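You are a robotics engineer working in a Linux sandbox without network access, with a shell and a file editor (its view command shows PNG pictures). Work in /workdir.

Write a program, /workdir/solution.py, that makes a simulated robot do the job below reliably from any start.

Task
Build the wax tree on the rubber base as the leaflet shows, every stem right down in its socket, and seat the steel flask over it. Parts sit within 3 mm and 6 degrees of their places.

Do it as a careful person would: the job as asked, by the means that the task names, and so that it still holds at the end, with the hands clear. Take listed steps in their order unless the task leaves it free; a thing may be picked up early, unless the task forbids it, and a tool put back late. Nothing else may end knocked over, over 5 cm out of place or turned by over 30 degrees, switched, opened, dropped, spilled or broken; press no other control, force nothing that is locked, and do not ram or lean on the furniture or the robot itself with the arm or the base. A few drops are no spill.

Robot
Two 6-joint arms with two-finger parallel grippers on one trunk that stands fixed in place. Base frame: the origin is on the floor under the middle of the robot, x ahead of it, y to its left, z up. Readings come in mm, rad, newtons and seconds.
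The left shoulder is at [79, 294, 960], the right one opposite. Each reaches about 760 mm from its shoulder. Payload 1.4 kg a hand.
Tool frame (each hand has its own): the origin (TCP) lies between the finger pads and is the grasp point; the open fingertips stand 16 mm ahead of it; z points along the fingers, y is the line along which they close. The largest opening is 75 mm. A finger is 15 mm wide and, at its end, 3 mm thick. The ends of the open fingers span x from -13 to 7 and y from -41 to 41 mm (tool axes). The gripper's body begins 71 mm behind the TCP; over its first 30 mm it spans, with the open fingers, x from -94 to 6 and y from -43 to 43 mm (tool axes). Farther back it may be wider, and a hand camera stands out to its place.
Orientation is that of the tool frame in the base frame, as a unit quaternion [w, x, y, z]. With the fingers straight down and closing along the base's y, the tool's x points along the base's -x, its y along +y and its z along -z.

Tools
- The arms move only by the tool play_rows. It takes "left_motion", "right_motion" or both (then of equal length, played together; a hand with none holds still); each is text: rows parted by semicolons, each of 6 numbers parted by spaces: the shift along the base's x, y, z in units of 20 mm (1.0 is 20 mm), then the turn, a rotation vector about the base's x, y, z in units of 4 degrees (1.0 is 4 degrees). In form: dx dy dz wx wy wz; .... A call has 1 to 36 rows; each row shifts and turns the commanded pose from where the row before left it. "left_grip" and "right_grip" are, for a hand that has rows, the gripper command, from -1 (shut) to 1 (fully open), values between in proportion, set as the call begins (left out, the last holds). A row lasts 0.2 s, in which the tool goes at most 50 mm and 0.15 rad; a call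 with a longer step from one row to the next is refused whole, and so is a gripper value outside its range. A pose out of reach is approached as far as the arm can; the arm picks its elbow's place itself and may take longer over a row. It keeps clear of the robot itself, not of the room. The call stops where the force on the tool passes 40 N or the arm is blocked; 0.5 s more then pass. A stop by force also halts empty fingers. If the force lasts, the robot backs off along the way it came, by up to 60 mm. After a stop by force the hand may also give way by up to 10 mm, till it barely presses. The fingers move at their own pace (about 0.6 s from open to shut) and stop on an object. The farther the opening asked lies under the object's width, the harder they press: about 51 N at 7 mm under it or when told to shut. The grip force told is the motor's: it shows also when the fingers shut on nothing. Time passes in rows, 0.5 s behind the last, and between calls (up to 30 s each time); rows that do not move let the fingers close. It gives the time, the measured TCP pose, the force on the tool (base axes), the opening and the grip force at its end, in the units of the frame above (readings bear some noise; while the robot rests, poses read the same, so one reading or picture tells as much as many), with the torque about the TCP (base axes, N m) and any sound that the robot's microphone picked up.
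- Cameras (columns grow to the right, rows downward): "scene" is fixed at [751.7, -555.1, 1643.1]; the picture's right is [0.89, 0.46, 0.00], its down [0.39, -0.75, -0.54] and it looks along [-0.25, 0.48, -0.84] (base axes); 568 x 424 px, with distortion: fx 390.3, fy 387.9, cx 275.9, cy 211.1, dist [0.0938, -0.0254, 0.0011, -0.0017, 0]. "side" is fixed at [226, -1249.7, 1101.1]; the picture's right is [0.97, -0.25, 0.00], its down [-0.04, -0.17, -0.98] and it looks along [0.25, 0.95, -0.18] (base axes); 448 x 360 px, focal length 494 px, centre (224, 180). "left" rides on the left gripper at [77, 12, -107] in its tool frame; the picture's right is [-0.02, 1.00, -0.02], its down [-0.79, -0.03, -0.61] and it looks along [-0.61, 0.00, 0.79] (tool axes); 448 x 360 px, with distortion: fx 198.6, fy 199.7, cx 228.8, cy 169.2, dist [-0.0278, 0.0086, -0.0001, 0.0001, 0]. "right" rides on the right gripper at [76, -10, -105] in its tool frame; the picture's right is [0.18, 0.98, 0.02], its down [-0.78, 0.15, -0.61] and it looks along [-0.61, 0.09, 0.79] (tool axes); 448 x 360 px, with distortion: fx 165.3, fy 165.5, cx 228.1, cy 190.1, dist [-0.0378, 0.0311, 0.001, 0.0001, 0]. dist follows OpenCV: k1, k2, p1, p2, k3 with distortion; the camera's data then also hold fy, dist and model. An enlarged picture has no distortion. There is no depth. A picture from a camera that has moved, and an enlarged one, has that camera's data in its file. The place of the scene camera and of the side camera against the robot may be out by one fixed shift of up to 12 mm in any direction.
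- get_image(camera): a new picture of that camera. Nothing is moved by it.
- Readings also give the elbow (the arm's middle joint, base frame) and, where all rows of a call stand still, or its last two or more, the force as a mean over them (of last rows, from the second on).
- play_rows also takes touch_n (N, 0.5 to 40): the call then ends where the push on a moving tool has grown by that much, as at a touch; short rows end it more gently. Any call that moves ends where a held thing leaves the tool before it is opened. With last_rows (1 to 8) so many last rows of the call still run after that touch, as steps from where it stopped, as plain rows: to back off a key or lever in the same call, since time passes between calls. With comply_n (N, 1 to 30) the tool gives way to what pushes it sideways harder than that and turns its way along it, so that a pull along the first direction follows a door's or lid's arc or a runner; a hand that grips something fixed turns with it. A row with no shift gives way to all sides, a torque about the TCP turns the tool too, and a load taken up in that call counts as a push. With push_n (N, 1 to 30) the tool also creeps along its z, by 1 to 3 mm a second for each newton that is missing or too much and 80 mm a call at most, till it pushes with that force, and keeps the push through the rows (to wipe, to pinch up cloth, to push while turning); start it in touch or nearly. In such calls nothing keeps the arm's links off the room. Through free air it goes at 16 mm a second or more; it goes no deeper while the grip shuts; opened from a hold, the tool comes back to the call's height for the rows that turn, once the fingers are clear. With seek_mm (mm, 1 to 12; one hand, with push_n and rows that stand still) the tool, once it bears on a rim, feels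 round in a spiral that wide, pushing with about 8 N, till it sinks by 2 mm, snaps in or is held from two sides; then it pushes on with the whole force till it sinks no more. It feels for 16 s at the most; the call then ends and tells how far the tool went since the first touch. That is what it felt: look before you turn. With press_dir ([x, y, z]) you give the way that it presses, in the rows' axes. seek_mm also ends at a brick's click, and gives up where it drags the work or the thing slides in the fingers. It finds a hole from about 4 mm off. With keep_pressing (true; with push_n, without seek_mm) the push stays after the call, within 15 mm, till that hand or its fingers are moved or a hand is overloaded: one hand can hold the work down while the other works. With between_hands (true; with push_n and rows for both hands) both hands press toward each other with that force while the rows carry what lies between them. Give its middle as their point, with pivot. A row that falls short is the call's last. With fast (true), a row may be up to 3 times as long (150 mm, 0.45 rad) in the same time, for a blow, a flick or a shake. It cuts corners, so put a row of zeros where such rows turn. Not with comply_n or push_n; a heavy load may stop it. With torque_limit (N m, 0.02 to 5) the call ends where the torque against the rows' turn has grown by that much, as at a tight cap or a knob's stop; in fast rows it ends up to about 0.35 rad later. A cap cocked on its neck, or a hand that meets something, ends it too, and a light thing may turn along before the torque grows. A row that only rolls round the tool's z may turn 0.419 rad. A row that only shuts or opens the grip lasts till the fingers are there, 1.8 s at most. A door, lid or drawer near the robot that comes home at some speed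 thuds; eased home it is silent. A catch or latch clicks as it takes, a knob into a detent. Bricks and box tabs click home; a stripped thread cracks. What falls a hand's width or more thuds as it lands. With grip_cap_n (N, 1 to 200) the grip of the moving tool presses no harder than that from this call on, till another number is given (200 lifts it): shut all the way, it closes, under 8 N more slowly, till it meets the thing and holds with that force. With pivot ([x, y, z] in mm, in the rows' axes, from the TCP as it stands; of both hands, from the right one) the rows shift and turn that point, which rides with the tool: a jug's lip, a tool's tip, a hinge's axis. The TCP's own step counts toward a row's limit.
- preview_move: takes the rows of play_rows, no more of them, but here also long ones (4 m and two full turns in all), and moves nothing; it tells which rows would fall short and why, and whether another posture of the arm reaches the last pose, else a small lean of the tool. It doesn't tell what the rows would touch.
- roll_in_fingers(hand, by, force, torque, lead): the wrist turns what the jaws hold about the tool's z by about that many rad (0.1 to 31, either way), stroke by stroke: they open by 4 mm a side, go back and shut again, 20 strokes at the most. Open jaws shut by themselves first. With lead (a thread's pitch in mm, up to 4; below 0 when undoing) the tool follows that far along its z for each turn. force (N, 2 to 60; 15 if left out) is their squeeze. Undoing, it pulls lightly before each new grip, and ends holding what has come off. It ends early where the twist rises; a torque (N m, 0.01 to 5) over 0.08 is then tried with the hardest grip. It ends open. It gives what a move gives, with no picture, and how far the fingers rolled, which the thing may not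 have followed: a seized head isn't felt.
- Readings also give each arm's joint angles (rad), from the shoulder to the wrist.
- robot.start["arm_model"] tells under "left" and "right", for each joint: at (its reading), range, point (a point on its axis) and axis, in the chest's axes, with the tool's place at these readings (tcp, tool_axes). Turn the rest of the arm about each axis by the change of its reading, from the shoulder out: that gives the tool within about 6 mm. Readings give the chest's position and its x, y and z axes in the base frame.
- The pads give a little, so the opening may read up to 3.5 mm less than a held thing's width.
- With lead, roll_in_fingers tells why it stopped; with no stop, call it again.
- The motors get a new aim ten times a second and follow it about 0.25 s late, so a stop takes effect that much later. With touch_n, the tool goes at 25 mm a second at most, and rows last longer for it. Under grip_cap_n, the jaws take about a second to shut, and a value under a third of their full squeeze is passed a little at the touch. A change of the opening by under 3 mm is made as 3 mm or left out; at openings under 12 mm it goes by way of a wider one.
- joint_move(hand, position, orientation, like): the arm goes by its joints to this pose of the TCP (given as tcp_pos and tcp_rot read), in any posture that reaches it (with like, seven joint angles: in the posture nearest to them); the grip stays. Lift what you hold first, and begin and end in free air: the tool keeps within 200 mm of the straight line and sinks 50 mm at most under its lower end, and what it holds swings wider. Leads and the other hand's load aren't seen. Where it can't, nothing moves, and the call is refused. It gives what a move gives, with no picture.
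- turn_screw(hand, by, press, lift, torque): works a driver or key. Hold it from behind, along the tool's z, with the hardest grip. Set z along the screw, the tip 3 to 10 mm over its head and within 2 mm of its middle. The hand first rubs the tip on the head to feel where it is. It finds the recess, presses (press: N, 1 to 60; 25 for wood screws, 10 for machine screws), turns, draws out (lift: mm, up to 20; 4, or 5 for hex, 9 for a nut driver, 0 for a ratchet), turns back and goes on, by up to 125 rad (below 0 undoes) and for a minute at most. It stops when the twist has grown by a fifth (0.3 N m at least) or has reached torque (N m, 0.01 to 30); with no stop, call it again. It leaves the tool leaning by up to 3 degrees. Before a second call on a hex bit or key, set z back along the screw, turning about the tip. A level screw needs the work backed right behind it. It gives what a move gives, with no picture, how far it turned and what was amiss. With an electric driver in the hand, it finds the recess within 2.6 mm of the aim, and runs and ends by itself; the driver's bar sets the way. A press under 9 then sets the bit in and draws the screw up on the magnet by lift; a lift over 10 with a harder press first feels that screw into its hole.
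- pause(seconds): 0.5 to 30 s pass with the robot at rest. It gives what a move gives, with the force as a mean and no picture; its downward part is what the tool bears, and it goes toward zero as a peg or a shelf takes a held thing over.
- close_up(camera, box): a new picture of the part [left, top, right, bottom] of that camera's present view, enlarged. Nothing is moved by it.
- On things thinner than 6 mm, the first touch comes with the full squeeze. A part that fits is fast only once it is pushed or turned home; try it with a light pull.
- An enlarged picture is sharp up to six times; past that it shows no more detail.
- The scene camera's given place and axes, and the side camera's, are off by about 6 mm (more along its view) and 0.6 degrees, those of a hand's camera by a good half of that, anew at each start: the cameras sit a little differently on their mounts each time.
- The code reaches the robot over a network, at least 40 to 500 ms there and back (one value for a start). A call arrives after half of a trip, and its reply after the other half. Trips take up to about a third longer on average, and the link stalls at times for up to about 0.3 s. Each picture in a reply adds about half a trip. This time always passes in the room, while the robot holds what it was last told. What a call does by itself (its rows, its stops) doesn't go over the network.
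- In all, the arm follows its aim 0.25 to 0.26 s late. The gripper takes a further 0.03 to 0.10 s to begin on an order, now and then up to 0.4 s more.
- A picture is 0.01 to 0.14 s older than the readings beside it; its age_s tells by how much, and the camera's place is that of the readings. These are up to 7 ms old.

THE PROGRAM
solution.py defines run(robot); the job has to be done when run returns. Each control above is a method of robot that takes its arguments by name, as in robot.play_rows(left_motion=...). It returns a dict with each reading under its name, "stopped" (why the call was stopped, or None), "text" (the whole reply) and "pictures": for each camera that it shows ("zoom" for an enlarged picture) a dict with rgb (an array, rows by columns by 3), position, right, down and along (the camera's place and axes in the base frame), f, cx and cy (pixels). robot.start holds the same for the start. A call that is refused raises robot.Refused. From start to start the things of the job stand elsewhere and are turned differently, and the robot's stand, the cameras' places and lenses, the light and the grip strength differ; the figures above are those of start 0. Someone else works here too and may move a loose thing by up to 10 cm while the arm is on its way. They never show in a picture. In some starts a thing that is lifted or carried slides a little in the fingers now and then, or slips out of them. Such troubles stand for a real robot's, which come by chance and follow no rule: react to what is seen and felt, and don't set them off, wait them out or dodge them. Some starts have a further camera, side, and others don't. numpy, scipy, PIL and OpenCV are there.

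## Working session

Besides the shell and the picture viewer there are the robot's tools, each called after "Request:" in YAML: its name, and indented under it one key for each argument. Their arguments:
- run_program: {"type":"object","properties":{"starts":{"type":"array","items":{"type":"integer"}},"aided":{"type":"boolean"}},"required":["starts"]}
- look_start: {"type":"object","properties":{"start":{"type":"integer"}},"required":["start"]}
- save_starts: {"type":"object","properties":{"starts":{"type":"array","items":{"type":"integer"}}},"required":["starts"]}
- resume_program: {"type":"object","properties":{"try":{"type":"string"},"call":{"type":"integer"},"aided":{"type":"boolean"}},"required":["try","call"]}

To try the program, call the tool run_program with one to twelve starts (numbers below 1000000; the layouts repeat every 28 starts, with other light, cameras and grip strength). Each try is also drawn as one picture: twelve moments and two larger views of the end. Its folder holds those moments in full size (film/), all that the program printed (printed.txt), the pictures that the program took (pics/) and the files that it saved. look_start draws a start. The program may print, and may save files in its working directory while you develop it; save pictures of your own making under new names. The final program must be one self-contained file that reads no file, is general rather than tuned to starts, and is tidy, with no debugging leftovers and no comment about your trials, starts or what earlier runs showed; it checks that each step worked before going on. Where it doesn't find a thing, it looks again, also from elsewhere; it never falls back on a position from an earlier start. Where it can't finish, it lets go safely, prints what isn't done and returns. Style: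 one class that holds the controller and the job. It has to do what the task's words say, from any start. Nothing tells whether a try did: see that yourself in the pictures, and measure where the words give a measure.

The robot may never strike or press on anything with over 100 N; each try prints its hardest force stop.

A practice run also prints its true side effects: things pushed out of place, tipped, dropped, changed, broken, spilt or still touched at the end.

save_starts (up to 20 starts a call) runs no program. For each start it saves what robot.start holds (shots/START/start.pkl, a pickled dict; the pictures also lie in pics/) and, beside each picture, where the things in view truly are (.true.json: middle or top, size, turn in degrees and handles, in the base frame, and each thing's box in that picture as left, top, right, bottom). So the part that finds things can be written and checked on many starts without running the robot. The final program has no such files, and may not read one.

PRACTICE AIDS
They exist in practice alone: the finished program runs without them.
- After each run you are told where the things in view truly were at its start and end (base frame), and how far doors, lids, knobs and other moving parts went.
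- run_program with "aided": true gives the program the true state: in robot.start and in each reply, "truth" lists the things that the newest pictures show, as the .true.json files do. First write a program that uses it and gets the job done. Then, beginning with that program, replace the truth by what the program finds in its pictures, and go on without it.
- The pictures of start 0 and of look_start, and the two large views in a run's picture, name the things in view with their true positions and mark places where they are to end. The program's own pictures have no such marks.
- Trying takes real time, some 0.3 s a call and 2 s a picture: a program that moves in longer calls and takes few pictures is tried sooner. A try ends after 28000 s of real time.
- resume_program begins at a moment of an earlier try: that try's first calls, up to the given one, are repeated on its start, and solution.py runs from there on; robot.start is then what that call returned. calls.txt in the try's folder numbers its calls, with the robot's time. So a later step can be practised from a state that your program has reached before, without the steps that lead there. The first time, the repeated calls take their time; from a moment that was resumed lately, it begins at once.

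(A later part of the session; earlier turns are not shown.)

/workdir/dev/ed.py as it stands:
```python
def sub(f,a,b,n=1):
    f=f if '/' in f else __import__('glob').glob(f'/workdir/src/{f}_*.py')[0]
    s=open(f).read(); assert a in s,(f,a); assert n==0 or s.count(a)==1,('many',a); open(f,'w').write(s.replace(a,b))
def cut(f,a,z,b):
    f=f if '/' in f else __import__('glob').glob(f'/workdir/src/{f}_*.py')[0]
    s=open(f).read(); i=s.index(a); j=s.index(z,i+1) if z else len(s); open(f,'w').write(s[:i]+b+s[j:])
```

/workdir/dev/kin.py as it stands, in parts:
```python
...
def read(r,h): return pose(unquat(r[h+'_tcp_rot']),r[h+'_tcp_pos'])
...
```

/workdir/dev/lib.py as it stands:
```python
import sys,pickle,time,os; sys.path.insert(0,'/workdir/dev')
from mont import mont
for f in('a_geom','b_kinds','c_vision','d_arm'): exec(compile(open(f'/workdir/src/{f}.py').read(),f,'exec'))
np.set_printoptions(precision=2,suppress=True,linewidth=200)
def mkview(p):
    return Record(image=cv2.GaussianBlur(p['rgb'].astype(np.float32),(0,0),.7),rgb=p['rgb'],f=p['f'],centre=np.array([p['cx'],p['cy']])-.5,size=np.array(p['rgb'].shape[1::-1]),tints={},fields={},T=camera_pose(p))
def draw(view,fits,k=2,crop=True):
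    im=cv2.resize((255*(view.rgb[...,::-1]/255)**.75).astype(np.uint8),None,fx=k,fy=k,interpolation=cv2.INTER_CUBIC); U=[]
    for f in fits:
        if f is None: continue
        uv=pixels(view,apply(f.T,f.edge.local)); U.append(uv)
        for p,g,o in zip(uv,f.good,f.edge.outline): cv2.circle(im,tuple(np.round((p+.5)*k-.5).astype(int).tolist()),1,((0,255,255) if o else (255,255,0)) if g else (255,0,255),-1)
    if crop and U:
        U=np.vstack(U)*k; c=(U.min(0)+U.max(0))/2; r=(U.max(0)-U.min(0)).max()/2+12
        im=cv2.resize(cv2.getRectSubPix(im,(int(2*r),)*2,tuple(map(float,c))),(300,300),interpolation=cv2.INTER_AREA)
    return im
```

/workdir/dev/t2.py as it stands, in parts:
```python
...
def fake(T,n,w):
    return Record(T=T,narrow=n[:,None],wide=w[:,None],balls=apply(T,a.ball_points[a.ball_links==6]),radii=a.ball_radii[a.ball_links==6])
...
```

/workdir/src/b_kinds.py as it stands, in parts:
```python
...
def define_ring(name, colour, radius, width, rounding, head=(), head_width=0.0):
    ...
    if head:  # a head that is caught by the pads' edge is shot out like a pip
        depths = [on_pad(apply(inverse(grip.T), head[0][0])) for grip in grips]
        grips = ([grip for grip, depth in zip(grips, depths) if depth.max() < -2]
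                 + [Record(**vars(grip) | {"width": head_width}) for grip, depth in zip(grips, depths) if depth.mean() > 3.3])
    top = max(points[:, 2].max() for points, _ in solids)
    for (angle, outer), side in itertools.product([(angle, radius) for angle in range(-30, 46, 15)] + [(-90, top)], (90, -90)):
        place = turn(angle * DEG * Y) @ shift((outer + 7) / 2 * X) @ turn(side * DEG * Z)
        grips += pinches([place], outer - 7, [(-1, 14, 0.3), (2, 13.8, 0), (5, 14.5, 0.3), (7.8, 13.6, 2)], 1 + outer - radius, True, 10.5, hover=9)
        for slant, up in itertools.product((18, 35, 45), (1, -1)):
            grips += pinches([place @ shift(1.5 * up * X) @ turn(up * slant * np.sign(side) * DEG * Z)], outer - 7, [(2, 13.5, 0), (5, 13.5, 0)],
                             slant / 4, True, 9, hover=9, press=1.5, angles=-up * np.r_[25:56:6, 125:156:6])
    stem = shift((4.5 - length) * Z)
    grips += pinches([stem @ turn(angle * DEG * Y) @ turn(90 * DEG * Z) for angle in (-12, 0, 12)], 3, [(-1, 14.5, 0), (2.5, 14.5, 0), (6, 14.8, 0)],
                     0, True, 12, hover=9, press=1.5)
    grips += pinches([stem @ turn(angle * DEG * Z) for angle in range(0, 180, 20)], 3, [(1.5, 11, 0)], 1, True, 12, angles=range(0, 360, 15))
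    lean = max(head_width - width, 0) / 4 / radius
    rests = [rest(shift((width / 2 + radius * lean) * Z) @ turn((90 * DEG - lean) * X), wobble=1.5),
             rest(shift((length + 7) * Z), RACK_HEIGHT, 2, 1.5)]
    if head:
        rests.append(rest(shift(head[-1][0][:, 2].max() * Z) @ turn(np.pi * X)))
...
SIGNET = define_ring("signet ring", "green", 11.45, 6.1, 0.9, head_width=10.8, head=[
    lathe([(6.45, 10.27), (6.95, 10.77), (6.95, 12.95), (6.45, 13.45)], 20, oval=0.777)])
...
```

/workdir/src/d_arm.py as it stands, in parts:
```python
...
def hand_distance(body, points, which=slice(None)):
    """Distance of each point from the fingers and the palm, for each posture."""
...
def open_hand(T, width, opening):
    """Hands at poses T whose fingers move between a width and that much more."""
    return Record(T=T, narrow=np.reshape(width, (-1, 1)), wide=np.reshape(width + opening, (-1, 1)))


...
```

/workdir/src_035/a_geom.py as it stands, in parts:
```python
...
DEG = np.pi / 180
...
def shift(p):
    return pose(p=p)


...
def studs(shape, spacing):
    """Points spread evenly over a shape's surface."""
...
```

```bash
cd /workdir && cat src/e_belief.py src/f_look.py
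```

```text
# ---------------------------------------------------------------- the robot at work

class WaxTreeBuilder:
    """Builds the wax tree. One Kalman filter holds where the cameras, the hands and all parts are."""

    def __init__(self, robot):
        self.robot, self.frames, self.doubt = robot, [], np.zeros((0, 0))
        self.random = np.random.default_rng(0)
        self.bench = self.add_frame(Record(), None, shift(BENCH_HEIGHT * Z), spread((0, 0, 30), (0.05, 0.05, 0)))
        self.arms = [self.add_arm(name) for name in ("left", "right")]
        self.arms[0].other, self.arms[1].other = self.arms[::-1]
        self.fixed_cameras = [self.add_camera(name, None, camera_pose(picture), spread(10, 0.6))
                              for name, picture in sorted(robot.start["pictures"].items()) if name in ("scene", "side")]
        self.things = [self.add_frame(Record(kind=kind, found=False, sure=False, checked=False, handled=False, seat=None, seated=False),
                                      self.bench, pose(), spread(0, 0)) for kind in PARTS]
        self.base = self.things[0]
        self.mistakes = []  # what looked like a part from one side only
        self.snags = []  # where a hand's camera was when the hand failed to get at a part
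        self.bare = np.zeros(BENCH_GRID.shape[:2], int)  # how many pictures showed the bench there
        self.clutter = self.unseen = np.full(self.bare.shape, LEVELS[-1])  # how tall an unknown thing there might be
        self.doubted, self.surveyed, self.troubled, self.failures = [], False, False, 0
        self.take_readings(robot.start)

    # ------------------------------------------------------------ what is where

    def add_frame(self, frame, parent, T, doubt):
        frame.parent, frame.T, frame.motion = parent, T, np.eye(6)
        frame.slot = slice(len(self.doubt), len(self.doubt) + len(doubt))
        self.doubt = block_diag(self.doubt, doubt)
        self.frames.append(frame)
        return frame

    def add_camera(self, name, parent, T, doubt):
        return self.add_frame(Record(name=name, lens=lens_of(self.robot.start["pictures"][name])), parent, T, doubt)

    def add_arm(self, name):
        """An arm's joints differ from their readings by a slowly changing offset and by their play."""
        arm = describe_arm(name, self.robot.start)
        arm.sent = tool_pose(self.robot.start, name)
        arm.read = arm.goal = arm.home = joints(arm, arm.sent)
        arm.errors, arm.trim, arm.lead, arm.friction = np.zeros((2, 6)), np.zeros(6), np.zeros(6), np.zeros(6)
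        arm.load = arm.way_out = None
        self.add_frame(arm, None, arm.sent, np.diag(np.r_[JOINT_OFFSET, JOINT_PLAY] ** 2))
        arm.camera = self.add_camera(name, arm, arm.mount, spread(3, 0.4))
        arm.lookouts = lookouts(arm, self.random)
        return arm

    def take_readings(self, reply):
        for arm in self.arms:
            read = joints(arm, tool_pose(reply, arm.name))
            moved = np.abs(read - arm.read)
            kept = np.r_[np.ones(6), np.full(6, np.exp(-moved.max() / 0.02))]
            arm.errors *= kept.reshape(2, 6)
            self.fade(arm, kept, np.diag(np.r_[JOINT_DRIFT ** 2 * moved.max(), JOINT_PLAY ** 2 * (1 - kept[6:] ** 2)]))
            arm.read, arm.width, arm.force = read, reply[f"{arm.name}_gripper_width"], np.array(reply[f"{arm.name}_ft_force"])
            self.refresh(arm)

    def refresh(self, arm):
        arm.q, arm.limits = arm.read + arm.errors.sum(0), arm.ends + arm.errors[0]
        arm.limits[0, 2] = max(arm.limits[0, 2], arm.ends[0, 2])
        arm.T, arm.motion = tool_at(arm, arm.q), np.tile(tool_motion(arm, arm.q), 2)

    def world(self, frame):
        return frame.T if frame.parent is None else self.world(frame.parent) @ frame.T

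    def sensitivity(self, frame):
        """How a frame is nudged by each entry of the filter's state."""
        J = np.zeros((6, len(self.doubt)))
        J[:, frame.slot] = frame.motion
        return J if frame.parent is None else J + adjoint(inverse(frame.T)) @ self.sensitivity(frame.parent)

    def relation(self, frame, to):
        T = inverse(self.world(to)) @ self.world(frame)
        return T, self.sensitivity(frame) - adjoint(inverse(T)) @ self.sensitivity(to)

    def loosen(self, frame, doubt):
        self.doubt[frame.slot, frame.slot] += doubt

    def attach(self, thing, parent):
        """From now on a thing moves with another frame."""
        thing.T, J = self.relation(thing, parent)
        thing.parent = parent
        self.doubt[thing.slot] = J @ self.doubt
        self.doubt[:, thing.slot] = self.doubt @ J.T

    def relabel(self, thing, T):
        """Turns the frame of a thing that has nothing attached to it."""
        thing.T = thing.T @ T
        self.doubt[thing.slot] = adjoint(inverse(T)) @ self.doubt[thing.slot]
        self.doubt[:, thing.slot] = self.doubt[:, thing.slot] @ adjoint(inverse(T)).T

    def fade(self, frame, kept, doubt):
        """Keeps only a share of what is known of a frame's small errors, and makes up for that with fresh doubt."""
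        self.doubt[frame.slot] *= kept[:, None]
        self.doubt[:, frame.slot] *= kept
        self.loosen(frame, doubt)

    def unsettle(self, thing, amount=1.0):
        """Allows for a thing, and all that carries it, having been moved by a touch."""
        if thing.parent is self.bench:
            loose = thing.rest.wobble >= 1
            self.loosen(thing, amount ** 2 * spread((0.8, 0.8, 0.1 * loose), (0.6 * loose, 0.6 * loose, 40 / thing.kind.shape.radius), thing.T))
        elif thing.parent in self.arms:
            lever = adjoint(inverse(thing.T) @ shift(8 * Z))
            self.loosen(thing, amount ** 2 * lever @ spread((0.4, 0.15, 0.4), (0.6, 1.5, 0.6)) @ lever.T)
        elif thing.seated and thing.kind.play is not None:
            kept, place = np.exp(-amount ** 2 / 4), min(thing.seat.T @ thing.kind.twins, key=lambda T: gap(T, thing.T)[1])
            thing.T = nudge(place, kept * difference(place, thing.T))
            self.fade(thing, np.full(6, kept), (1 - kept ** 2) * thing.kind.play)
        else:
            lever = adjoint(shift(thing.kind.tip + 4 * Z))
            self.loosen(thing, amount ** 2 * lever @ spread((0.2, 0.2, 0.5), (1.5, 2.5, 1.2) if thing.kind in TIERS else 0.5) @ lever.T)
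        if thing.parent in self.things:
            self.unsettle(thing.parent, amount)

    def assume(self, thing, parent, T, doubt):
        """Forgets where a thing was and starts from a guess."""
        thing.parent, thing.T = parent, T
        self.doubt[thing.slot] = self.doubt[:, thing.slot] = 0
        self.loosen(thing, doubt)

    def learn(self, J, noise, info, pull):
        """Takes a measured pose, in information form, into the filter. J is its sensitivity."""
        cross = self.doubt @ J.T
        gain = cross @ np.linalg.inv(np.eye(6) + info @ (J @ cross + noise))
        change = gain @ pull
        self.doubt -= gain @ info @ cross.T
        self.doubt = (self.doubt + self.doubt.T) / 2
        for frame in self.frames:
            if hasattr(frame, "errors"):
                frame.errors += change[frame.slot].reshape(2, 6)
                self.refresh(frame)
            else:
                frame.T = nudge(frame.T, change[frame.slot])

    def belief(self):
        return self.doubt.copy(), [frame.T for frame in self.frames], [arm.errors.copy() for arm in self.arms], [thing.sure for thing in self.things]

    def return_to(self, belief):
        self.doubt = belief[0].copy()
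        for frames, key, values in zip((self.frames, self.arms, self.things), ("T", "errors", "sure"), belief[1:]):
            for frame, value in zip(frames, values):
                setattr(frame, key, copy.copy(value))
        for arm in self.arms:
            self.refresh(arm)

    def lose(self, thing):
        if thing.found and not thing.sure:
            self.mistakes.append(Record(kind=thing.kind, witness=thing.witness, place=self.middle(thing)))
        thing.found = thing.sure = thing.checked = thing.seated = False
        thing.seat = None
        for arm in self.arms:
            arm.load = None if arm.load is thing else arm.load

    def surface(self, thing):
        return apply(self.world(thing), thing.kind.studs)

    def middle(self, thing):
        return apply(self.world(thing), thing.kind.shape.middle)

    def carried_by(self, frame):
        """The parts that sit on a frame, and those that sit on them."""
        return [part for thing in self.known() if thing.parent is frame for part in [thing] + self.carried_by(thing)]

    def is_in_rack(self, thing):
        return thing.parent is self.bench and thing.rest.holder == RACK_HEIGHT

    def known(self, *but):
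        return [thing for thing in self.things if thing.found and thing not in but]

    # ------------------------------------------------------------ looking

    def photograph(self, camera, box, scale=1):
        reply = self.robot.close_up(camera=camera.name, box=[round(edge) for edge in box])
        return view_of(reply["pictures"]["zoom"], camera, scale)

    def zoom_on(self, camera, points, margin):
        """An enlarged picture of some points with a margin (mm) round them, or None if the camera misses them."""
        lens, seen = camera.lens, apply(inverse(self.world(camera)), points)
        seen = seen[in_view(lens, seen)]
        if len(seen) <= len(points) / 4:
            return None
        uv = pixels(lens, seen)
        size = np.ptp(uv, axis=0) + 2 * margin * lens.f / seen[:, 2].mean()
        half = np.clip((size / lens.size).max(), 1 / 6, 1) * lens.size / 2
        centre = np.clip((uv.min(0) + uv.max(0)) / 2, half, lens.size - half)
        return self.photograph(camera, np.r_[centre - half, centre + half])

    def scenery(self, camera=None):
        """The parts and their holders; for a camera, also the arms. Only its own fingers are just where they are believed."""
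        items = [prop(thing.kind.shape, self.world(thing), thing.kind.colour, thing) for thing in self.known()]
        items += [prop(holder(thing.rest.holder), self.bench.T @ shift(thing.T[:3, 3] * [1, 1, 0]), "wood", thing)
                  for thing in self.known() if thing.parent is self.bench and thing.rest.holder]
        for arm in self.arms if camera else ():
            items += self.arm_scenery(arm, arm.q, 0 if camera is arm.camera else 2.5)
        return items

    def scenery_round(self, focus):
        """What may hide a point on the bench or on the tree; small parts that are farther off count as balls."""
        items = [item for item in self.scenery() if not item.owner or item.owner.parent not in self.arms]
        return [item if item.radius > 30 or np.linalg.norm(item.middle - focus) < 70 else prop(BALL, pose(0.8 * item.radius * np.eye(3), item.middle))
                for item in items]

    def arm_scenery(self, arm, q, margin):
        body = bulk(arm, q, 0, 0)
        return ([prop(fingers(arm.width, margin), body.T[0], "black", arm), prop(PALM_SHAPE, body.T[0], "black")]
                + [prop(BALL, pose(radius * np.eye(3), centre), "black") for centre, radius in zip(body.balls[0], body.radii)])

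    def looks(self, thing):
        """As much of a part as shows where it is now."""
        return thing.rest.seen if thing.parent is self.bench else thing.kind

    def in_the_way(self, camera, frame, kind):
        return occluders([item for item in self.scenery(camera) if item.owner is not frame], self.world(camera),
                         apply(self.world(frame), kind.shape.middle), kind.shape.radius + 5, kind.colour)

    def shown(self, camera, thing):
        """The share of a part that is in a camera's view, with nothing known in front of it."""
        points = apply(self.relation(thing, camera)[0], thing.kind.studs)
        hidden = [first_hits(triangles, points) > 1 for triangles, _ in self.in_the_way(camera, thing, thing.kind)]
        return np.mean(in_view(camera.lens, points, 0.01) & ~np.any(hidden, axis=0))

    def measure(self, view, frame, kind, slack=0.12, least=0.6):
        """Fits a shape where it is expected in a picture and learns from that. Tells whether it was there.

        A small shape's size tells little of its distance, and a ring seen from the front little
        of its tilt; that is left to a second camera.
        """
        guess, J = self.relation(frame, view.camera)
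        depth = np.outer(*2 * [np.r_[guess[:3, 3] @ guess[:3, :3], 0, 0, 0] / kind.shape.radius])
        noise = spread(slack, 30 * slack / kind.shape.radius) + 0.2 ** 2 * depth
        doubt = J @ self.doubt @ J.T + noise
        others = self.in_the_way(view.camera, frame, kind)
        fit = search_pose(view, kind, [guess], doubt, others)
        if fit and fit.quality < 0.75:
            fits = [fit_pose(view, kind, guess, doubt, others, share * fit.twist, reach) for share, reach in ((1, 9), (0, 9), (0, 20))]
            fit = max(filter(None, fits + [fit]), key=lambda fit: fit.quality)
        self.last_fit, self.last_doubt = fit, doubt  # DEV
        frame.proof = fit.proof if fit else 0
        if not fit or fit.quality < least or fit.support < 20 or fit.twist @ np.linalg.solve(doubt, fit.twist) > (50 if getattr(frame, "sure", True) else 18):
            return False
        noise += depth * (0.1 if kind.colour in ("black", "steel") else 2)
        if kind.stem > -np.inf and abs(unit(guess[:3, 3]) @ guess[:3, 1]) > 0.88:
            noise += spread(0, (8, 0, 8))
        self.learn(J, noise, fit.info, (np.linalg.inv(doubt) + fit.info) @ fit.twist)
        return True

    def is_new_side(self, camera, thing):
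        """Whether a camera sees a part from another side than the one that it was found from."""
        return unit(self.world(camera)[:3, 3] - self.middle(thing)) @ unit(thing.witness - self.middle(thing)) < np.cos(15 * DEG)

    def track(self, view, thing):
        """Measures a part, allowing that it was moved if it fits badly where it was."""
        doubt = self.doubt.copy()
        for amount, least in ((0, 0.75), (4, 0.75), (0, 0.6), (2, 0.6)):
            self.unsettle(thing, amount)
            if self.measure(view, thing, self.looks(thing), least=least):
                thing.sure |= self.is_new_side(view.camera, thing)
                return True
            self.doubt = doubt.copy()
        return False

    def picture_of(self, camera, things):
        doubts = [J[:3] @ self.doubt @ J[:3].T for _, J in (self.relation(thing, camera) for thing in things)]
        return self.zoom_on(camera, np.vstack([self.surface(thing) for thing in things]), 5 + 1.5 * np.sqrt(max(map(np.trace, doubts))))

    def look(self, camera, things):
        """Takes one picture of some things and tells for each whether it was seen where expected."""
        view = self.picture_of(camera, things)
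        return np.array([bool(view) and self.track(view, thing) for thing in things])

    def best_pose(self, thing, poses, marks):
        """Which of some poses of a part explains best how both hands' cameras show some parts. Those like the first are preferred."""
        points, scores = np.vstack([self.surface(mark) for mark in marks]), np.array([gap(T, poses[0])[1] for T in poses]) * (0.1 - 0.15 * len(marks))
        views = [self.zoom_on(arm.camera, points, 20) for arm in self.arms]
        for view, mark, (k, thing.T) in itertools.product(filter(None, views), marks, enumerate(poses)):
            fit = search_pose(view, self.looks(mark), [self.relation(mark, view.camera)[0]], spread(5, 4), self.in_the_way(view.camera, mark, mark.kind))
            scores[k] += fit.score if fit else 0
        thing.T = poses[0]
        log("  turn", scores[0].round(2), scores.argmax(), scores.max().round(2), np.median(scores).round(2))  # DEV
        return poses[scores.argmax() if scores.max() > scores[0] + 0.1 else 0]

    def check_turn(self, thing):
        """Tries all turns of a part on the bench; the base is judged by the tree that it carries."""
        spot, tree = shift(thing.T[:3, 3]), self.carried_by(thing)[-5:]
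        poses = [spot @ turn(yaw * Z) @ inverse(spot) @ thing.T for yaw in (np.arange(0, 360, 10) * DEG if tree else thing.rest.yaws)]
        if thing.kind in TIERS and thing.rest in thing.kind.falls:
            poses += [thing.T @ turn(angle * DEG * Y) for angle in range(15, 360, 15)]
        best = self.best_pose(thing, poses, tree or [thing])
        if best is not poses[0]:
            self.assume(thing, self.bench, best, thing.rest.doubt)

    def find_in_hand(self, arm):
        """Tries where a part may have slid to in the fingers. Tells whether it is seen there."""
        thing, pads = arm.load, shift(10 * Z)
        axes = [Y] + arm.grip.rough * [X, Z, unit(X + Z), unit(X - Z)]
        poses = [thing.T] + [pads @ turn(angle * DEG * axis) @ inverse(pads) @ thing.T for axis in axes for angle in (-12, 12, -24, 24, -36, 36)]
        if thing.kind in TIERS:
            pivot = pads if arm.grip.rough else shift(thing.T[:3, 3])
            poses += [pivot @ turn(angle * DEG * thing.T[:3, 1]) @ inverse(pivot) @ thing.T for angle in range(15, 360, 15)]
        best = self.best_pose(thing, poses, [thing])
        self.assume(thing, arm, best, spread((5, 1, 5), (3, 8, 3), best))
        return any([self.look(watcher.camera, [thing])[0] for watcher in (arm, arm.other)])

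    def read_hole(self, camera):
        """Finds how the base is turned from the dark corners of its square hole. Tells whether they showed."""
        view = self.zoom_on(camera, self.surface(self.base), 8)
        if not view or not self.track(view, self.base):
            return False
        radius, angle = np.meshgrid((5.4, 5.8, 6.2, 6.6), np.arange(0, 360, 5) * DEG)
        ring = np.dstack([radius * np.cos(angle), radius * np.sin(angle), 0 * angle + BASE_HEIGHT])
        shade = cv2.remap(view.image.mean(2), pixels(view, apply(self.relation(self.base, camera)[0], ring)).astype(np.float32), None, cv2.INTER_CUBIC)
        wave = np.mean((shade - shade.mean()) * np.exp(4j * angle)) / (shade.std() + 1e-6)
        log("  hole", abs(wave), np.angle(wave) / 4 / DEG)  # DEV
        if abs(wave) < 0.3:
            return False
        self.relabel(self.base, turn(np.angle(wave) / 4 * Z))
        self.loosen(self.base, spread(0, (0, 0, 2)))
        return self.track(view, self.base)

    def look_at_fingers(self, camera, arm):
        shape = fingers(arm.width)
        view = self.zoom_on(camera, apply(arm.T, shape.points[shape.points[:, 2] > -30]), 15)
        return bool(view) and self.measure(view, arm, Record(shape=shape, colour="black", stem=-np.inf), 0.5)

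    # ------------------------------------------------------------ searching the bench

    def missing(self, kind):
        return [thing for thing in self.things if thing.kind is kind and not thing.found]

    def rests(self, kind):
        """The ways in which a missing part may lie. The sprue stands in its holder till it is handled."""
        fallen = kind not in (BASE, FLASK) and any(thing.handled for thing in self.missing(kind))
        return kind.rests + kind.falls if fallen else kind.rests[kind is SPRUE:]

    def on_bench(self, view, uv, height):
        """Where the rays through some pixels come to a height over the bench."""
        eye = self.world(view.camera)
        ways = rays(view, uv) @ eye[:3, :3].T
        return eye[:3, 3] + ways * (self.bench.T[2, 3] + height - eye[2, 3]) / np.minimum(ways[:, 2:], -1e-3)

    def within_reach(self, points):
        distance = np.min([np.linalg.norm((points - arm.foot)[..., :2], axis=-1) for arm in self.arms], axis=0)
        return (distance < 820) & (points[..., 0] > 150) & (np.abs(points[..., 1]) < 620)

    def spot_by_outline(self, view, kind):
        """Pixels where a picture looks most like a big round part on the bench."""
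        back, found, spots = inverse(self.world(view.camera)), [], []
        for place in BENCH_GRID[::14, ::14][self.within_reach(BENCH_GRID[::14, ::14])]:
            guess = back @ self.bench.T @ shift(place)
            if in_view(view, apply(guess, kind.shape.middle)):
                match, twist = slide_outline(view, kind, guess, spread((30, 30, 5), 0))
                found.append((match, pixels(view, apply(nudge(guess, twist), kind.shape.middle))))
        for match, uv in sorted(found, key=lambda item: -item[0]):
            if match > 0.12 and all(np.linalg.norm(uv - other) > 25 for other in spots):
                spots.append(uv)
        return spots[:3]

    def spot_by_colour(self, view, kind):
        """Pixels where a picture has a patch of a part's colour and size that nothing known explains."""
        back, spots = inverse(self.world(view.camera)), []
        mask = cv2.morphologyEx((tint(view, kind.colour) > 0).astype(np.uint8), cv2.MORPH_CLOSE, np.ones((3, 3)))
        for thing in self.known():
            seen = apply(back, self.surface(thing))
            if thing.kind.colour in (kind.colour, "purple") and seen[:, 2].min() > 30:
                hull = cv2.convexHull(np.rint(pixels(view, seen)).astype(np.int32))
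                cv2.polylines(cv2.fillConvexPoly(mask, hull, 0), [hull], True, 0, 3)
        for *corner, width, height, area in cv2.connectedComponentsWithStats(mask)[2][1:]:
            uv = np.add(corner, [width / 2, height / 2])
            place = self.on_bench(view, uv, kind.shape.radius)[0]
            scale = apply(back, place)[2] / view.f
            if self.within_reach(place) and 0.65 < np.hypot(width, height) * scale / kind.shape.radius < 4 and area * scale ** 2 > 25:
                spots.append(uv)
        return spots

    def identify(self, view, kind, places):
        """Checks in a close picture whether a missing part is there, and takes it into the filter if so.

        places tells where its middle would be for each of its ways to rest.
        """
        eye, fits = self.world(view.camera), []
        others = occluders(self.scenery(view.camera), eye, places[0], kind.shape.radius + 15, kind.colour)
        for rest, place in zip(self.rests(kind), places):
            poses = [turn(yaw * Z) @ rest.T for yaw in rest.yaws]
            poses = [inverse(eye) @ shift(place - apply(T, rest.seen.shape.middle)) @ T for T in poses]
            doubt = rest.doubt * np.outer(*2 * [[0, 0, 0, 1, 1, 1]]) + spread(np.sqrt(self.doubt[2, 2] + 40), 1)
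            fits.append((search_pose(view, rest.seen, poses, doubt, others), rest))
        fit, rest = max(fits, key=lambda pair: pair[0].quality + 0.07 * pair[0].proof - 0.004 * pair[1].wobble if pair[0] else 0)
        self.last_fit = fit  # DEV
        if not fit or fit.quality < 0.72:
            return False
        thing, T = self.missing(kind)[0], inverse(self.bench.T) @ eye @ fit.T @ inverse(rest.T)
        if rest in kind.rests:
            T = shift(T[:3, 3] * [1, 1, 0]) @ turn(np.arctan2(T[1, 0], T[0, 0]) * Z)
        self.assume(thing, self.bench, T @ rest.T, rest.doubt)
        taken = [self.middle(other) for other in self.known()]
        taken += [mistake.place for mistake in self.mistakes if mistake.kind is kind and np.linalg.norm(mistake.witness - eye[:3, 3]) < 40]
        if all(np.linalg.norm(place - self.middle(thing)) > 15 for place in taken):
            thing.rest, thing.witness, thing.found = rest, eye[:3, 3], True
            thing.found = self.measure(view, thing, rest.seen)
        return thing.found

    def cross_check(self, camera):
        """Looks at the parts that have shown from one side only. One that does not show from here too, or is counted twice, was a mistake."""
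        for thing in self.in_plain_view(camera):
            real = thing.sure or not self.is_new_side(camera, thing) or self.look(camera, [thing])[0]
            if not real or any(other.kind is thing.kind and gap(self.world(other), self.world(thing))[0] < 12 for other in self.known(thing)):
                log("MISTAKE", thing.kind.name, self.middle(thing).round(), real)  # DEV
                self.lose(thing)

    def chart(self, view):
        """Notes where a picture shows the bare bench or rack: nothing stands there, nor between there and the camera."""
        T = self.relation(self.bench, view.camera)[0]
        seen = apply(T, BENCH_GRID + LEVELS[:, None, None, None] * Z)
        shows = in_view(view, seen) & (np.sum(seen ** 2, axis=-1) < 2.8 * view.f * (seen @ T[:3, 2]) ** 2 / inverse(T)[2, 3])
        column, row = np.moveaxis(np.clip(pixels(view, seen), 0, view.size - 1).astype(int), -1, 0)
        distances = {thing: np.linalg.norm((BENCH_GRID - thing.T[:3, 3])[..., :2], axis=-1)
                     for thing in self.known() if thing.parent is self.bench and thing.sure and thing.rest in thing.kind.rests}
        for level, radius in enumerate((90, 30)):
            near = shows[level] & np.any([distance < radius for thing, distance in distances.items() if thing.rest.holder == LEVELS[level]], axis=0)
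            if near.sum() > 8 * radius:
                top = plain_area(view, row[level, near], column[level, near], 0 if level else 9)
                self.bare += shows[0] & (top[row[0], column[0]] > level)
                free = (shows & (cv2.morphologyEx(top, cv2.MORPH_CLOSE, np.ones((19, 19)))[row, column] > 0))[level:]
                self.unseen = np.minimum(self.unseen, np.where(free.any(0), LEVELS[level + free.argmax(0)], LEVELS[-1]))
        for thing, distance in distances.items():
            under = distance < (28 if thing.rest.holder else min(thing.kind.shape.radius, 54) + 10)
            self.unseen[under], self.bare[under] = thing.rest.holder, 0 if thing.rest.holder else 2
        self.clutter = self.unseen * ~beyond_front_edge(self.bare > 1) if np.sum(self.bare > 1) > 3000 else self.unseen

    def scan(self, camera):
        """Searches all that a camera sees for the parts that are missing, and charts the bench."""
        size, tried = camera.lens.size, []

        def follow_up(view, kind, spots):
            for uv in spots:
                places = [self.on_bench(view, uv, apply(rest.T, rest.seen.shape.middle)[2])[0] for rest in self.rests(kind)]
                if self.missing(kind) and all(kind is not other or np.linalg.norm(places[0] - there) > 8 for other, there in tried):
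                    tried.append((kind, places[0]))
                    close = self.zoom_on(camera, places, kind.shape.radius + 12)
                    if close:
                        self.identify(close, kind, places)

        if self.get_bearings(camera, 5):
            self.cross_check(camera)
        whole = self.photograph(camera, np.r_[0, 0, size], 2)
        for kind in (BASE, FLASK):
            if self.missing(kind):
                follow_up(whole, kind, self.spot_by_outline(whole, kind))
        for corner in sorted(itertools.product((0, 0.3, 0.6), repeat=2), key=lambda corner: -corner.count(0.3)):
            kinds = [kind for kind in (*TIERS, HUB, SPRUE) if self.missing(kind)]
            probes = size * (corner + np.array(list(itertools.product((0.05, 0.2, 0.35), repeat=2))))
            if kinds and self.within_reach(self.on_bench(whole, 2 * probes, 0)).any():
                tile = self.photograph(camera, np.r_[size * corner, size * corner + 0.4 * size])
                for kind in kinds:
                    follow_up(tile, kind, self.spot_by_colour(tile, kind))
        self.chart(whole)

    def in_plain_view(self, camera):
        """The parts on the bench that a camera should see well, those first that look largest."""
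        sizes = {thing: thing.kind.shape.radius * camera.lens.f / np.linalg.norm(self.relation(thing, camera)[0][:3, 3]) for thing in self.known()}
        return [thing for thing in sorted(sizes, key=sizes.get, reverse=True)
                if thing.parent is self.bench and sizes[thing] > 5.5 and self.shown(camera, thing) > 0.75]

    def get_bearings(self, camera, count):
        """Ties a camera to the bench by a few parts, and tells whether that worked.

        A part may be taken for its neighbour, so each is tried as the first till most of the others agree.
        """
        things = self.in_plain_view(camera)
        things.sort(key={thing: sum(other.kind is thing.kind for other in things[:k]) for k, thing in enumerate(things)}.get)
        sights = [(view, thing) for thing in things[:count] if (view := self.picture_of(camera, [thing]))]
        before = best = self.belief()
        most = len(sights) > 1
        for first in range(len(sights)):
            if most < 0.7 * len(sights):
                self.return_to(before)
                agreed = sum(self.track(*sight) for sight in sights[first:] + sights[:first])
                most, best = (agreed, self.belief()) if agreed > most else (most, best)
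        self.return_to(best)
        log("  bearings", camera.name, most, len(sights))  # DEV
        return most > 1
```

```bash
cd /workdir && cat dev/p2.py dev/fake.py dev/debug.py dev/x6.py
```

```text
exec(open('/workdir/dev/fake.py').read())
import collections
L=[]
def log(*a):
    L.append(a)
    if VERB: print(*a,flush=True)
VERB=len(sys.argv)>2
for n in sys.argv[1].split(','):
    L.clear(); b=restore(n,10**6 if n[0]=='f' else None) if '_' in n else thaw(sorted(glob.glob(f'runs/*_start{n}/state.pkl'))[-1][:-10],Fake); t=time.time()
    try: b.build(); r='ok'
    except Exception as e: r=repr(e) if isinstance(e,KeyError) else traceback.format_exc()
    c=collections.Counter(a[0].split()[0] for a in L if a[0].isupper())
    print(n,r,dict(c),'calls',b.robot.n,'rows',getattr(b,'rows',0),'t',round(time.time()-t),*[a for a in L if a[0]=='site'][0][1:],{str(a[1]) for a in L if a[0].startswith('TROUBLE')},flush=True)
    d=f'runs/f_{n.split("start")[-1]}'; os.makedirs(d+'/ck',exist_ok=True); open(d+'/ck/1.pkl','wb').write(dump_state(b)); pickle.dump((b.robot.start,),open(d+'/tape.pkl','wb'))
# offline builder with ideal perception, from surveyed states
exec(open('/workdir/dev/lib.py').read())
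import glob,traceback
def log(*a):
    if VERB: print(*a,flush=True)
VERB=0
exec(compile(''.join(open(f).read() for f in sorted(glob.glob('/workdir/src/[e-y]_*.py'))),'cls','exec'))
def thaw(d,cls=WaxTreeBuilder):
    S,W=pickle.load(open(d+'/state.pkl','rb')); st=pickle.load(open(d+'/tape.pkl','rb'))[0]
    b=cls(Record(start=st,n=0,Refused=KeyError)); b.doubt=S['doubt']
    for f,s in zip(b.frames,S['frames']):
        for k,v in s.items(): setattr(f,k,(None if v is None else b.frames[v]) if k=='parent' else f.kind.rests[1 if f.kind is SPRUE else v] if k=='rest' else v if v.ndim else v.item())
    for a in b.arms: b.refresh(a)
    b.surveyed=True
    for t in b.things: t.sure, t.witness = t.found, np.zeros(3)
    for name,rgb,f,c,T,_ in W:
        cam=Record(parent=b.bench,T=T,slot=slice(0,6),motion=np.eye(6))
        b.chart(Record(image=cv2.GaussianBlur(cv2.resize(rgb,None,fx=2,fy=2).astype(np.float32),(0,0),.7),f=f,centre=c,size=2*np.array(rgb.shape[1::-1]),camera=cam))
    return b
def mapim(b):
    im=cv2.applyColorMap((255*np.sqrt(b.clutter/360)).astype(np.uint8),cv2.COLORMAP_JET); im[b.bare>0]=140; im[b.bare>1]=210; im=cv2.resize(im,None,fx=2,fy=2,interpolation=0)
    for t in b.known():
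        i,j=cells(b.surface(t)); im[2*i,2*j]={'red':(0,0,255),'green':(0,120,0)}.get(t.kind.colour,(0,0,0))
    return im[::-1,::-1][20:,40:-40].copy()
class Fake(WaxTreeBuilder):
    reply={'left_gripper_force':0,'right_gripper_force':0}
    def play(s,arm,aims,**k):
        s.robot.n+=1; s.rows=getattr(s,'rows',0)+len(aims); arm.errors*=0; arm.trim=np.zeros(6); arm.read=np.array(arm.goal); s.refresh(arm)
        if leeway(arm,arm.goal)<-.03: log('LIMIT',arm.name,arm.goal)
        g=k.get(arm.name+'_grip')
        if g is not None: arm.width=(g+1)*37.5 if g>-1 else s.closing
    def look(s,cam,things): s.robot.n+=1; return np.ones(len(things),bool)
    def grasp(s,arm,thing,grip): s.closing=grip.width; super().grasp(arm,thing,grip)
    def check_turn(s,t): pass
    def scan(s,c): pass
    def get_bearings(s,c,n): pass
    def draw(s,t,arm,hook,pull):
        s.search=lambda k:0; super().draw(t,arm,hook,pull); del s.search; t.found=t.sure=True; t.T=t.T@turn(.8*Z) if t.rest.holder else shift(pull)@t.T
    def is_stuck(s,a): return False
    def read_hole(s,c): return True
    def find_in_hand(s,a): return True
    def checkpoint(s):
        if s.failures>2: raise KeyError('gave up')
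    def note_arrival(s,*a): pass
    def note_fit(s,*a): pass
    def slide(s,arm,T,pace=4): super().slide(arm,T,pace)
_d=open('/workdir/dev/debug.py').read(); exec(_d[_d.index('import io, zlib'):_d.index('LOG = open')])
def restore(run,n=None,cls=None):
    d=sorted(glob.glob(f'/workdir/runs/*{run}'))[-1]; N=sorted(int(f[:-4]) for f in os.listdir(d+'/ck')); n=min(k for k in N if k) if n is None else max(k for k in N if k<=n)
    b=(cls or Fake)(Record(start=pickle.load(open(d+'/tape.pkl','rb'))[0],n=n,Refused=KeyError)); load_state(b,open(f'{d}/ck/{n}.pkl','rb').read()); return b

# ================= DEV harness
import pickle, time, traceback, os
np.set_printoptions(precision=2, suppress=True, linewidth=220)
SAVE = False
MAXFAIL = 7
import io, zlib, base64
def shared():
    S = {}
    for k in set(PARTS):
        S[k.name] = k
        for i, r in enumerate(k.rests+k.falls): S[k.name, i] = r
    return S
def seat_table(things):
    return [sprue_seat(things[0]), flask_seat(things[0])]+[hub_seat(things[2], i) for i in range(3)]+[x for h in things[3:6] for k in TIERS for x in ring_seats(h, k)]
def dump_state(b):
    ids = {id(v): k for k, v in shared().items()}; ids.update({id(a.lookouts): 'none' for a in b.arms}); ids[id(Record)] = 'Record'; f = io.BytesIO()
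    class P(pickle.Pickler):
        def persistent_id(_, o): return ids.get(id(o))
    P(f).dump(({k: v for k, v in vars(b).items() if k not in ('robot', 'film', 'meas', 'arr', 'cases', 'last_fit', 'pending')}, seat_table(b.things))); return zlib.compress(f.getvalue())
def load_state(b, data):
    S = shared() | {'none': None, 'Record': Record}; L = [a.lookouts for a in b.arms]
    class U(pickle.Unpickler):
        def persistent_load(_, k): return S[k]
    V, old = U(io.BytesIO(zlib.decompress(data))).load(); fresh = b.frames; vars(b).update(V); new = dict(zip(old, seat_table(b.things)))
    for f, g in zip(b.frames, fresh):
        for k, v in vars(g).items(): vars(f).setdefault(k, v)
    for t in b.things:
        if not hasattr(t, 'witness'): t.witness, t.sure = np.zeros(3), t.found
    b.surveyed = V.get('surveyed', True)
    for a, l in zip(b.arms, L): a.lookouts = l; vars(a).setdefault('free_trim', a.trim)
    for t in b.things:
        for k in ('seat', 'bound_for'):
            if getattr(t, k, None) in new: setattr(t, k, new[getattr(t, k)])
LOG = open('log.txt', 'w')
def log(*a): print(*a, file=LOG, flush=True)
def draw(view, fits, k=1):
    im = cv2.resize((255*(view.rgb[..., ::-1]/255)**.75).astype(np.uint8), None, fx=k, fy=k, interpolation=cv2.INTER_CUBIC)
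    for f in fits:
        if f is None: continue
        for p, g, o in zip(pixels(view, apply(f.T, f.edge.local)), f.good, f.edge.outline):
            cv2.circle(im, tuple(np.round((p+.5)*k-.5).astype(int).tolist()), 0 if g else 1, ((0, 255, 255) if o else (255, 255, 0)) if g else (255, 0, 255), -1)
    return im
class Tap:
    def __init__(s, robot): s.r = robot; s.start = globals().get('START', robot.start); s.Refused = robot.Refused; s.n = 0; s.tape = []; s.wait = 0
    def __getattr__(s, name):
        def call(**k):
            s.n += 1; t = time.time()
            try: r = getattr(s.r, name)(**k)
            except s.Refused as e:
                s.tape.append((name, k, str(e))); log(f'[{s.n}] refused', name, e); raise
            finally: s.wait += time.time()-t
            s.tape.append((name, k, {a: ({c: {x: y for x, y in p.items() if x != 'rgb'} for c, p in b.items()} if a == 'pictures' else b) for a, b in r.items() if a != 'text'}))
            if r.get('stopped') or 'out of reach' in r['text'] or 'sound' in r['text'] or 'heard' in r['text']: log(f'[{s.n}] !!', [l for l in r['text'].split('\n') if not l.startswith(('left_', 'right_', 'chest', 'clock'))])
            return r
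        return call
class Dbg(WaxTreeBuilder):
    def __init__(s, robot):
        s.film = {}; s.meas = []; s.arr = []; s.cases = []; super().__init__(robot)
    def checkpoint(s):
        os.makedirs('ck', exist_ok=True); open(f'ck/{s.robot.n}.pkl', 'wb').write(dump_state(s)); log(f'  ck [{s.robot.n}]')
        if s.failures > MAXFAIL: raise KeyError('gave up')
    def note_fit(s, arm, thing, seat):
        m = s.misfit(thing, seat).all; log(f'  fit [{s.robot.n}]', m[:3].round(1), (m[3:]/DEG).round(1), 'F', np.round(s.reply[arm.name+'_ft_force']), 'lag', difference(tool_at(arm, arm.goal), arm.T)[:3].round(1))
    def note_arrival(s, arm, start): s.pending = (arm, start)
    def observe(s, arm, *things):
        r = super().observe(arm, *things)
        if getattr(s, 'pending', None):
            a, st = s.pending; s.pending = None; s.arr.append(dict(n=s.robot.n, arm=a.name, start=st, goal=a.goal, trim=a.trim, lead=a.lead, read=a.read, q=a.q, err=a.errors.copy(), J=a.motion[:, :6]))
        return r
    def keep(s, view, tag):
        view.fits = getattr(view, 'fits', [])+[s.last_fit]; view.tags = getattr(view, 'tags', [])+[tag]
        s.film[view.n] = (view.camera.name+' '+' '.join(view.tags), cv2.imencode('.jpg', draw(view, view.fits), [1, 88])[1].tobytes())
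    def photograph(s, *a, **k):
        v = super().photograph(*a, **k); v.n = s.robot.n; return v
    def track(s, view, thing):
        s.quiet = True; s.tries = 0
        if SAVE:
            g, J = s.relation(thing, view.camera); m = s.middle(thing); eye = s.world(view.camera)
            s.cases.append((view.n, view.camera.name, thing.kind.name, g, J@s.doubt@J.T, eye, m, [(i.shape.points, i.shape.faces, i.T, i.colour, i.middle, i.radius) for i in s.scenery(view.camera) if i.owner is not thing and occluders([i], eye, m, thing.kind.shape.radius+5)]))
        ok = super().track(view, thing); s.quiet = False; s.report(view, thing, thing.kind, ok); return ok
    def measure(s, view, frame, kind, *a, **k):
        ok = super().measure(view, frame, kind, *a, **k)
        if getattr(s, 'quiet', 0): s.tries += 1
        else: s.tries = 1; s.report(view, frame, kind, ok)
        return ok
    def report(s, view, frame, kind, ok):
        f = s.last_fit; name = getattr(kind, 'name', 'fingers')[:6]
        if ok: s.meas.append((view.n, view.camera.name, name, f.T, f.info, {a.name: a.read for a in s.arms}, frame.parent is s.bench, s.world(frame), getattr(frame, 'name', '')))
        t = f'{name} '+(f'q{f.quality:.2f} n{f.support} s{f.stem.sum()}/{len(f.stem)} m{f.twist@np.linalg.solve(s.last_doubt, f.twist):.0f}' if f else '-')+('*'*(s.tries-1) if ok else ' NO')
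        log(f'      [{view.n}] {view.camera.name} {t}', np.r_[f.twist[:3], f.twist[3:]/DEG].round(1) if f else ''); s.keep(view, t)
    def identify(s, view, kind, places):
        ok = super().identify(view, kind, places); f = s.last_fit
        log(f'    [{view.n}] identify', view.camera.name, kind.name, places[0].round(), f and round(f.quality, 2), ok)
        if not hasattr(view, 'fits'): s.keep(view, f'?{kind.name[:6]} {f and round(f.quality, 2)}')
        return ok
def run(robot):
    tap = Tap(robot); t0 = time.time(); b = Dbg(tap)
    try: main(b)
    except Exception: log(traceback.format_exc()); print(traceback.format_exc().strip().split('\n')[-1])
    finally:
        if 'truth' in robot.start:
            for c in ('left', 'right', 'scene'): tap.get_image(camera=c)
        print('seated', sum(t.seated for t in b.things[1:]), f'calls {tap.n} time {time.time()-t0:.0f} wait {tap.wait:.0f}')
        pickle.dump(b.film, open('film.pkl', 'wb')); pickle.dump(b.cases, open('cases.pkl', 'wb')); pickle.dump(b.arr, open('arr.pkl', 'wb')); pickle.dump(b.meas, open('meas.pkl', 'wb')); pickle.dump((tap.start, tap.tape), open('tape.pkl', 'wb'))
def main(b):
    try: b.build()
    finally: b.finish()
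```

```bash
cd /workdir && export OMP_NUM_THREADS=1 OPENBLAS_NUM_THREADS=1 && cat > /tmp/g2.py <<'E'
exec(open('/workdir/dev/fake.py').read())
k=SIGNET; g=k.grips
room = hand_distance(open_hand(g.T, g.width + 9, g.opening - 9), studs(k.shape, k.shape.radius / 12)).min(1)
for c in (4.5,8.75,11.25):
    m=(g.opening==9)&(g.cost==c); print(c,m.sum(),np.percentile(room[m],[0,50,90,100]).round(2),(room[m]>1.2).sum())
    T=g.T[m]; pitch=np.abs(np.arcsin(T[:,1,2]))/DEG
    for p in np.unique(pitch.round()): print('   ',p,room[m][pitch.round()==p].max().round(2))
m=g.opening==10.5; T=g.T[m]; pitch=np.abs(np.arcsin(np.clip(T[:,1,2],-1,1)))/DEG
for p in np.unique(pitch.round()): print('   ',p,room[m][pitch.round()==p].max().round(2))
E
python3 /tmp/g2.py
```

```text
4.5 672 [-3.59 -2.49  0.14  1.15] 0
    24.0 -1.89
    29.0 -1.14
    35.0 -0.29
    40.0 0.38
    46.0 1.07
    51.0 1.15
8.75 672 [-3.16 -2.72 -2.24 -0.73] 0
    20.0 -2.36
    25.0 -2.45
    30.0 -2.11
    34.0 -1.93
    38.0 -1.33
    42.0 -0.73
11.25 672 [-4.16 -2.82 -2.52 -2.25] 0
    17.0 -2.25
    21.0 -2.28
    25.0 -2.31
    29.0 -2.33
    32.0 -2.41
    35.0 -2.34
    0.0 -2.13
    10.0 -0.48
    20.0 1.13
    30.0 2.65
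    40.0 2.55
    50.0 2.31
    60.0 1.57
    70.0 2.11
    80.0 1.24
    90.0 0.45
```

```bash
cd /workdir && export OMP_NUM_THREADS=1 OPENBLAS_NUM_THREADS=1 && cat > /tmp/e.py <<'E'
exec(open('/workdir/dev/ed.py').read())
cut('b',"        for slant, up in itertools.product((18, 35, 45)","    stem = shift((4.5 - length) * Z)","")
E
python3 /tmp/e.py; sed -n 84,96p src/b_kinds.py
(python3 dev/p2.py 035_start44,035_start45,035_start47,035_start49,035_start50 > /tmp/a.txt 2>&1 &) ; python3 dev/p2.py 035_start53,035_start55,035_start74,035_start33,035_start48 > /tmp/b.txt 2>&1; sleep 20; cat /tmp/a.txt /tmp/b.txt
```

```text
        grips = ([grip for grip, depth in zip(grips, depths) if depth.max() < -2]
                 + [Record(**vars(grip) | {"width": head_width}) for grip, depth in zip(grips, depths) if depth.mean() > 3.3])
    top = max(points[:, 2].max() for points, _ in solids)
    for (angle, outer), side in itertools.product([(angle, radius) for angle in range(-30, 46, 15)] + [(-90, top)], (90, -90)):
        place = turn(angle * DEG * Y) @ shift((outer + 7) / 2 * X) @ turn(side * DEG * Z)
        grips += pinches([place], outer - 7, [(-1, 14, 0.3), (2, 13.8, 0), (5, 14.5, 0.3), (7.8, 13.6, 2)], 1 + outer - radius, True, 10.5, hover=9)
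    stem = shift((4.5 - length) * Z)
    grips += pinches([stem @ turn(angle * DEG * Y) @ turn(90 * DEG * Z) for angle in (-12, 0, 12)], 3, [(-1, 14.5, 0), (2.5, 14.5, 0), (6, 14.8, 0)],
                     0, True, 12, hover=9, press=1.5)
    grips += pinches([stem @ turn(angle * DEG * Z) for angle in range(0, 180, 20)], 3, [(1.5, 11, 0)], 1, True, 12, angles=range(0, 360, 15))
    lean = max(head_width - width, 0) / 4 / radius
    rests = [rest(shift((width / 2 + radius * lean) * Z) @ turn((90 * DEG - lean) * X), wobble=1.5),
             rest(shift((length + 7) * Z), RACK_HEIGHT, 2, 1.5)]
035_start44 ok {'PICK': 15, 'SET': 1, 'INSERT': 14, 'PASS': 5, 'END': 2, 'INSPECT': 15, 'DRAW': 15} calls 908 rows 6108 t 65 [469.  39.] 32 19 [390.  35.] set()
035_start45 ok {'PICK': 13, 'SET': 4, 'INSERT': 9, 'PASS': 4, 'INSPECT': 15, 'DRAW': 15} calls 760 rows 5303 t 82 [ 537. -115.] 77 46 [435. -90.] set()
035_start47 ok {'PICK': 18, 'SET': 1, 'INSERT': 17, 'PASS': 6, 'INSPECT': 2, 'DRAW': 2, 'END': 1} calls 877 rows 4819 t 58 [517.   6.] 60 20 [395.  15.] set()
035_start53 ok {'PICK': 18, 'INSERT': 17, 'PASS': 6, 'SET': 1, 'INSPECT': 1, 'DRAW': 1} calls 826 rows 4728 t 57 [ 345. -216.] 30 25 [315.  55.] set()
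035_start55 ok {'PICK': 18, 'SET': 1, 'INSERT': 17, 'PASS': 5} calls 801 rows 4398 t 52 [468. -71.] 46 20 [325.  25.] set()
035_start74 KeyError('gave up') {'PICK': 5, 'SET': 1, 'INSERT': 4, 'PASS': 2, 'INSPECT': 4, 'TROUBLE': 3} calls 375 rows 1269 t 21 [493. -98.] 39 20 [400.   0.] {'no hand can take the signet ring'}
035_start33 ok {'PICK': 18, 'SET': 1, 'INSERT': 17, 'PASS': 4} calls 777 rows 4490 t 46 [ 522. -223.] 52 28 [ 415. -105.] set()
035_start48 KeyError('gave up') {'PICK': 6, 'INSERT': 5, 'PASS': 3, 'SET': 1, 'SEARCH': 3, 'TROUBLE': 3} calls 443 rows 1975 t 30 [410.  53.] 23 19 [345.  65.] {'a signet ring was missing'}
```

```bash
cd /workdir && export OMP_NUM_THREADS=1 OPENBLAS_NUM_THREADS=1 && cat /tmp/a.txt | tail -2; cat dev/why2.py; cat dev/why3.py
```

```text
035_start45 ok {'PICK': 13, 'SET': 4, 'INSERT': 9, 'PASS': 4, 'INSPECT': 15, 'DRAW': 15} calls 760 rows 5303 t 82 [ 537. -115.] 77 46 [435. -90.] set()
035_start47 ok {'PICK': 18, 'SET': 1, 'INSERT': 17, 'PASS': 6, 'INSPECT': 2, 'DRAW': 2, 'END': 1} calls 877 rows 4819 t 58 [517.   6.] 60 20 [395.  15.] set()
exec(open('/workdir/dev/fake.py').read())
b=restore(sys.argv[1],int(sys.argv[2]))
for t in b.known():
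    if not t.kind.name.startswith(sys.argv[3]) or t.seated: continue
    a=b.arms_for(t)[0]; k=t.kind; T=b.world(t); print(T[:3,3].round(),np.linalg.norm((T[:3,3]-a.foot)[:2]).round())
    tools=(T@k.twins[:,None]@k.grips.T).reshape(-1,4,4); R=lambda v:np.resize(v,len(tools)); own=R(own_costs(k))
    oroom=R(hand_distance(open_hand(k.grips.T,k.grips.width+9,k.grips.opening-9),studs(k.shape,k.shape.radius/12)).min(1))
    st=joints(a,np.array([tools,tools@shift(-STANDOFF*Z),shift(30*Z)@tools])); lw=leeway(a,st); I=np.flatnonzero((lw[0]>-.05)&(tools[:,2,2]<-.2))
    if not len(I): continue
    C=np.array([b.clearance(bulk(a,q[I],R(k.grips.width)[I],R(k.grips.width+k.grips.opening)[I]),b.obstacles(t)) for q in st])
    for n in np.argsort(-np.minimum(C[:,0].min(0),oroom[I]))[:7]:
        i=I[n]; print(' p',round(np.arcsin(-tools[i,2,2])/DEG),st[0,i].round(2),'lw',lw[:,i].round(2),'w',R(k.grips.width)[i],'own',oroom[i].round(1),'room',C[:,0,n].round(),'dip',C[:,1,n].round())
exec(open('/workdir/dev/fake.py').read())
b=restore(sys.argv[1],int(sys.argv[2]))
for s in b.open_seats():
  k=s.kind; T=b.world(s); print('seat',T[:3,3].round(),T[:3,2].round(2))
  for a in b.arms:
    tools=(T@k.twins[:,None]@k.grips.T).reshape(-1,4,4); R=lambda v:np.resize(v,len(tools)); own=R(own_costs(k))
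    st=joints(a,np.array([tools,tools@shift(-STANDOFF*Z),shift((s.clear+22)*T[:3,2])@tools])); lw=leeway(a,st); I=np.flatnonzero((lw.min(0)>.02)&~R(k.grips.rough)&np.isfinite(own))
    print(' ',a.name,len(I),'best cost',(b.fitting_costs(a,s).ravel()+own).min().round(1))
    if not len(I): continue
    B=[bulk(a,q[I],R(k.grips.width)[I],R(k.grips.width)[I]+OPEN_TO_LEAVE) for q in st]
    C=np.array([b.clearance(x,b.obstacles()) for x in B]); C0=np.array([b.clearance(x,[])[0] for x in B]); tr=np.array([trunk_distance(x) for x in B])
    for n in np.argsort(-C[:,0].min(0))[:2]:
        i=I[n]; w=C[:,0,n].argmin(); o=min(b.known(),key=lambda t:b.clearance(B[w],[b.surface(t)])[0][n])
        print('    p',round(np.arcsin(-tools[i,2,2])/DEG),st[0,i].round(2),'lw',lw[:,i].round(2),'room',C[:,0,n].round(),'bare',C0[:,n].round(),'trunk',tr[:,n].round(),'dip',C[:,1,n].round(),o.kind.name)
```

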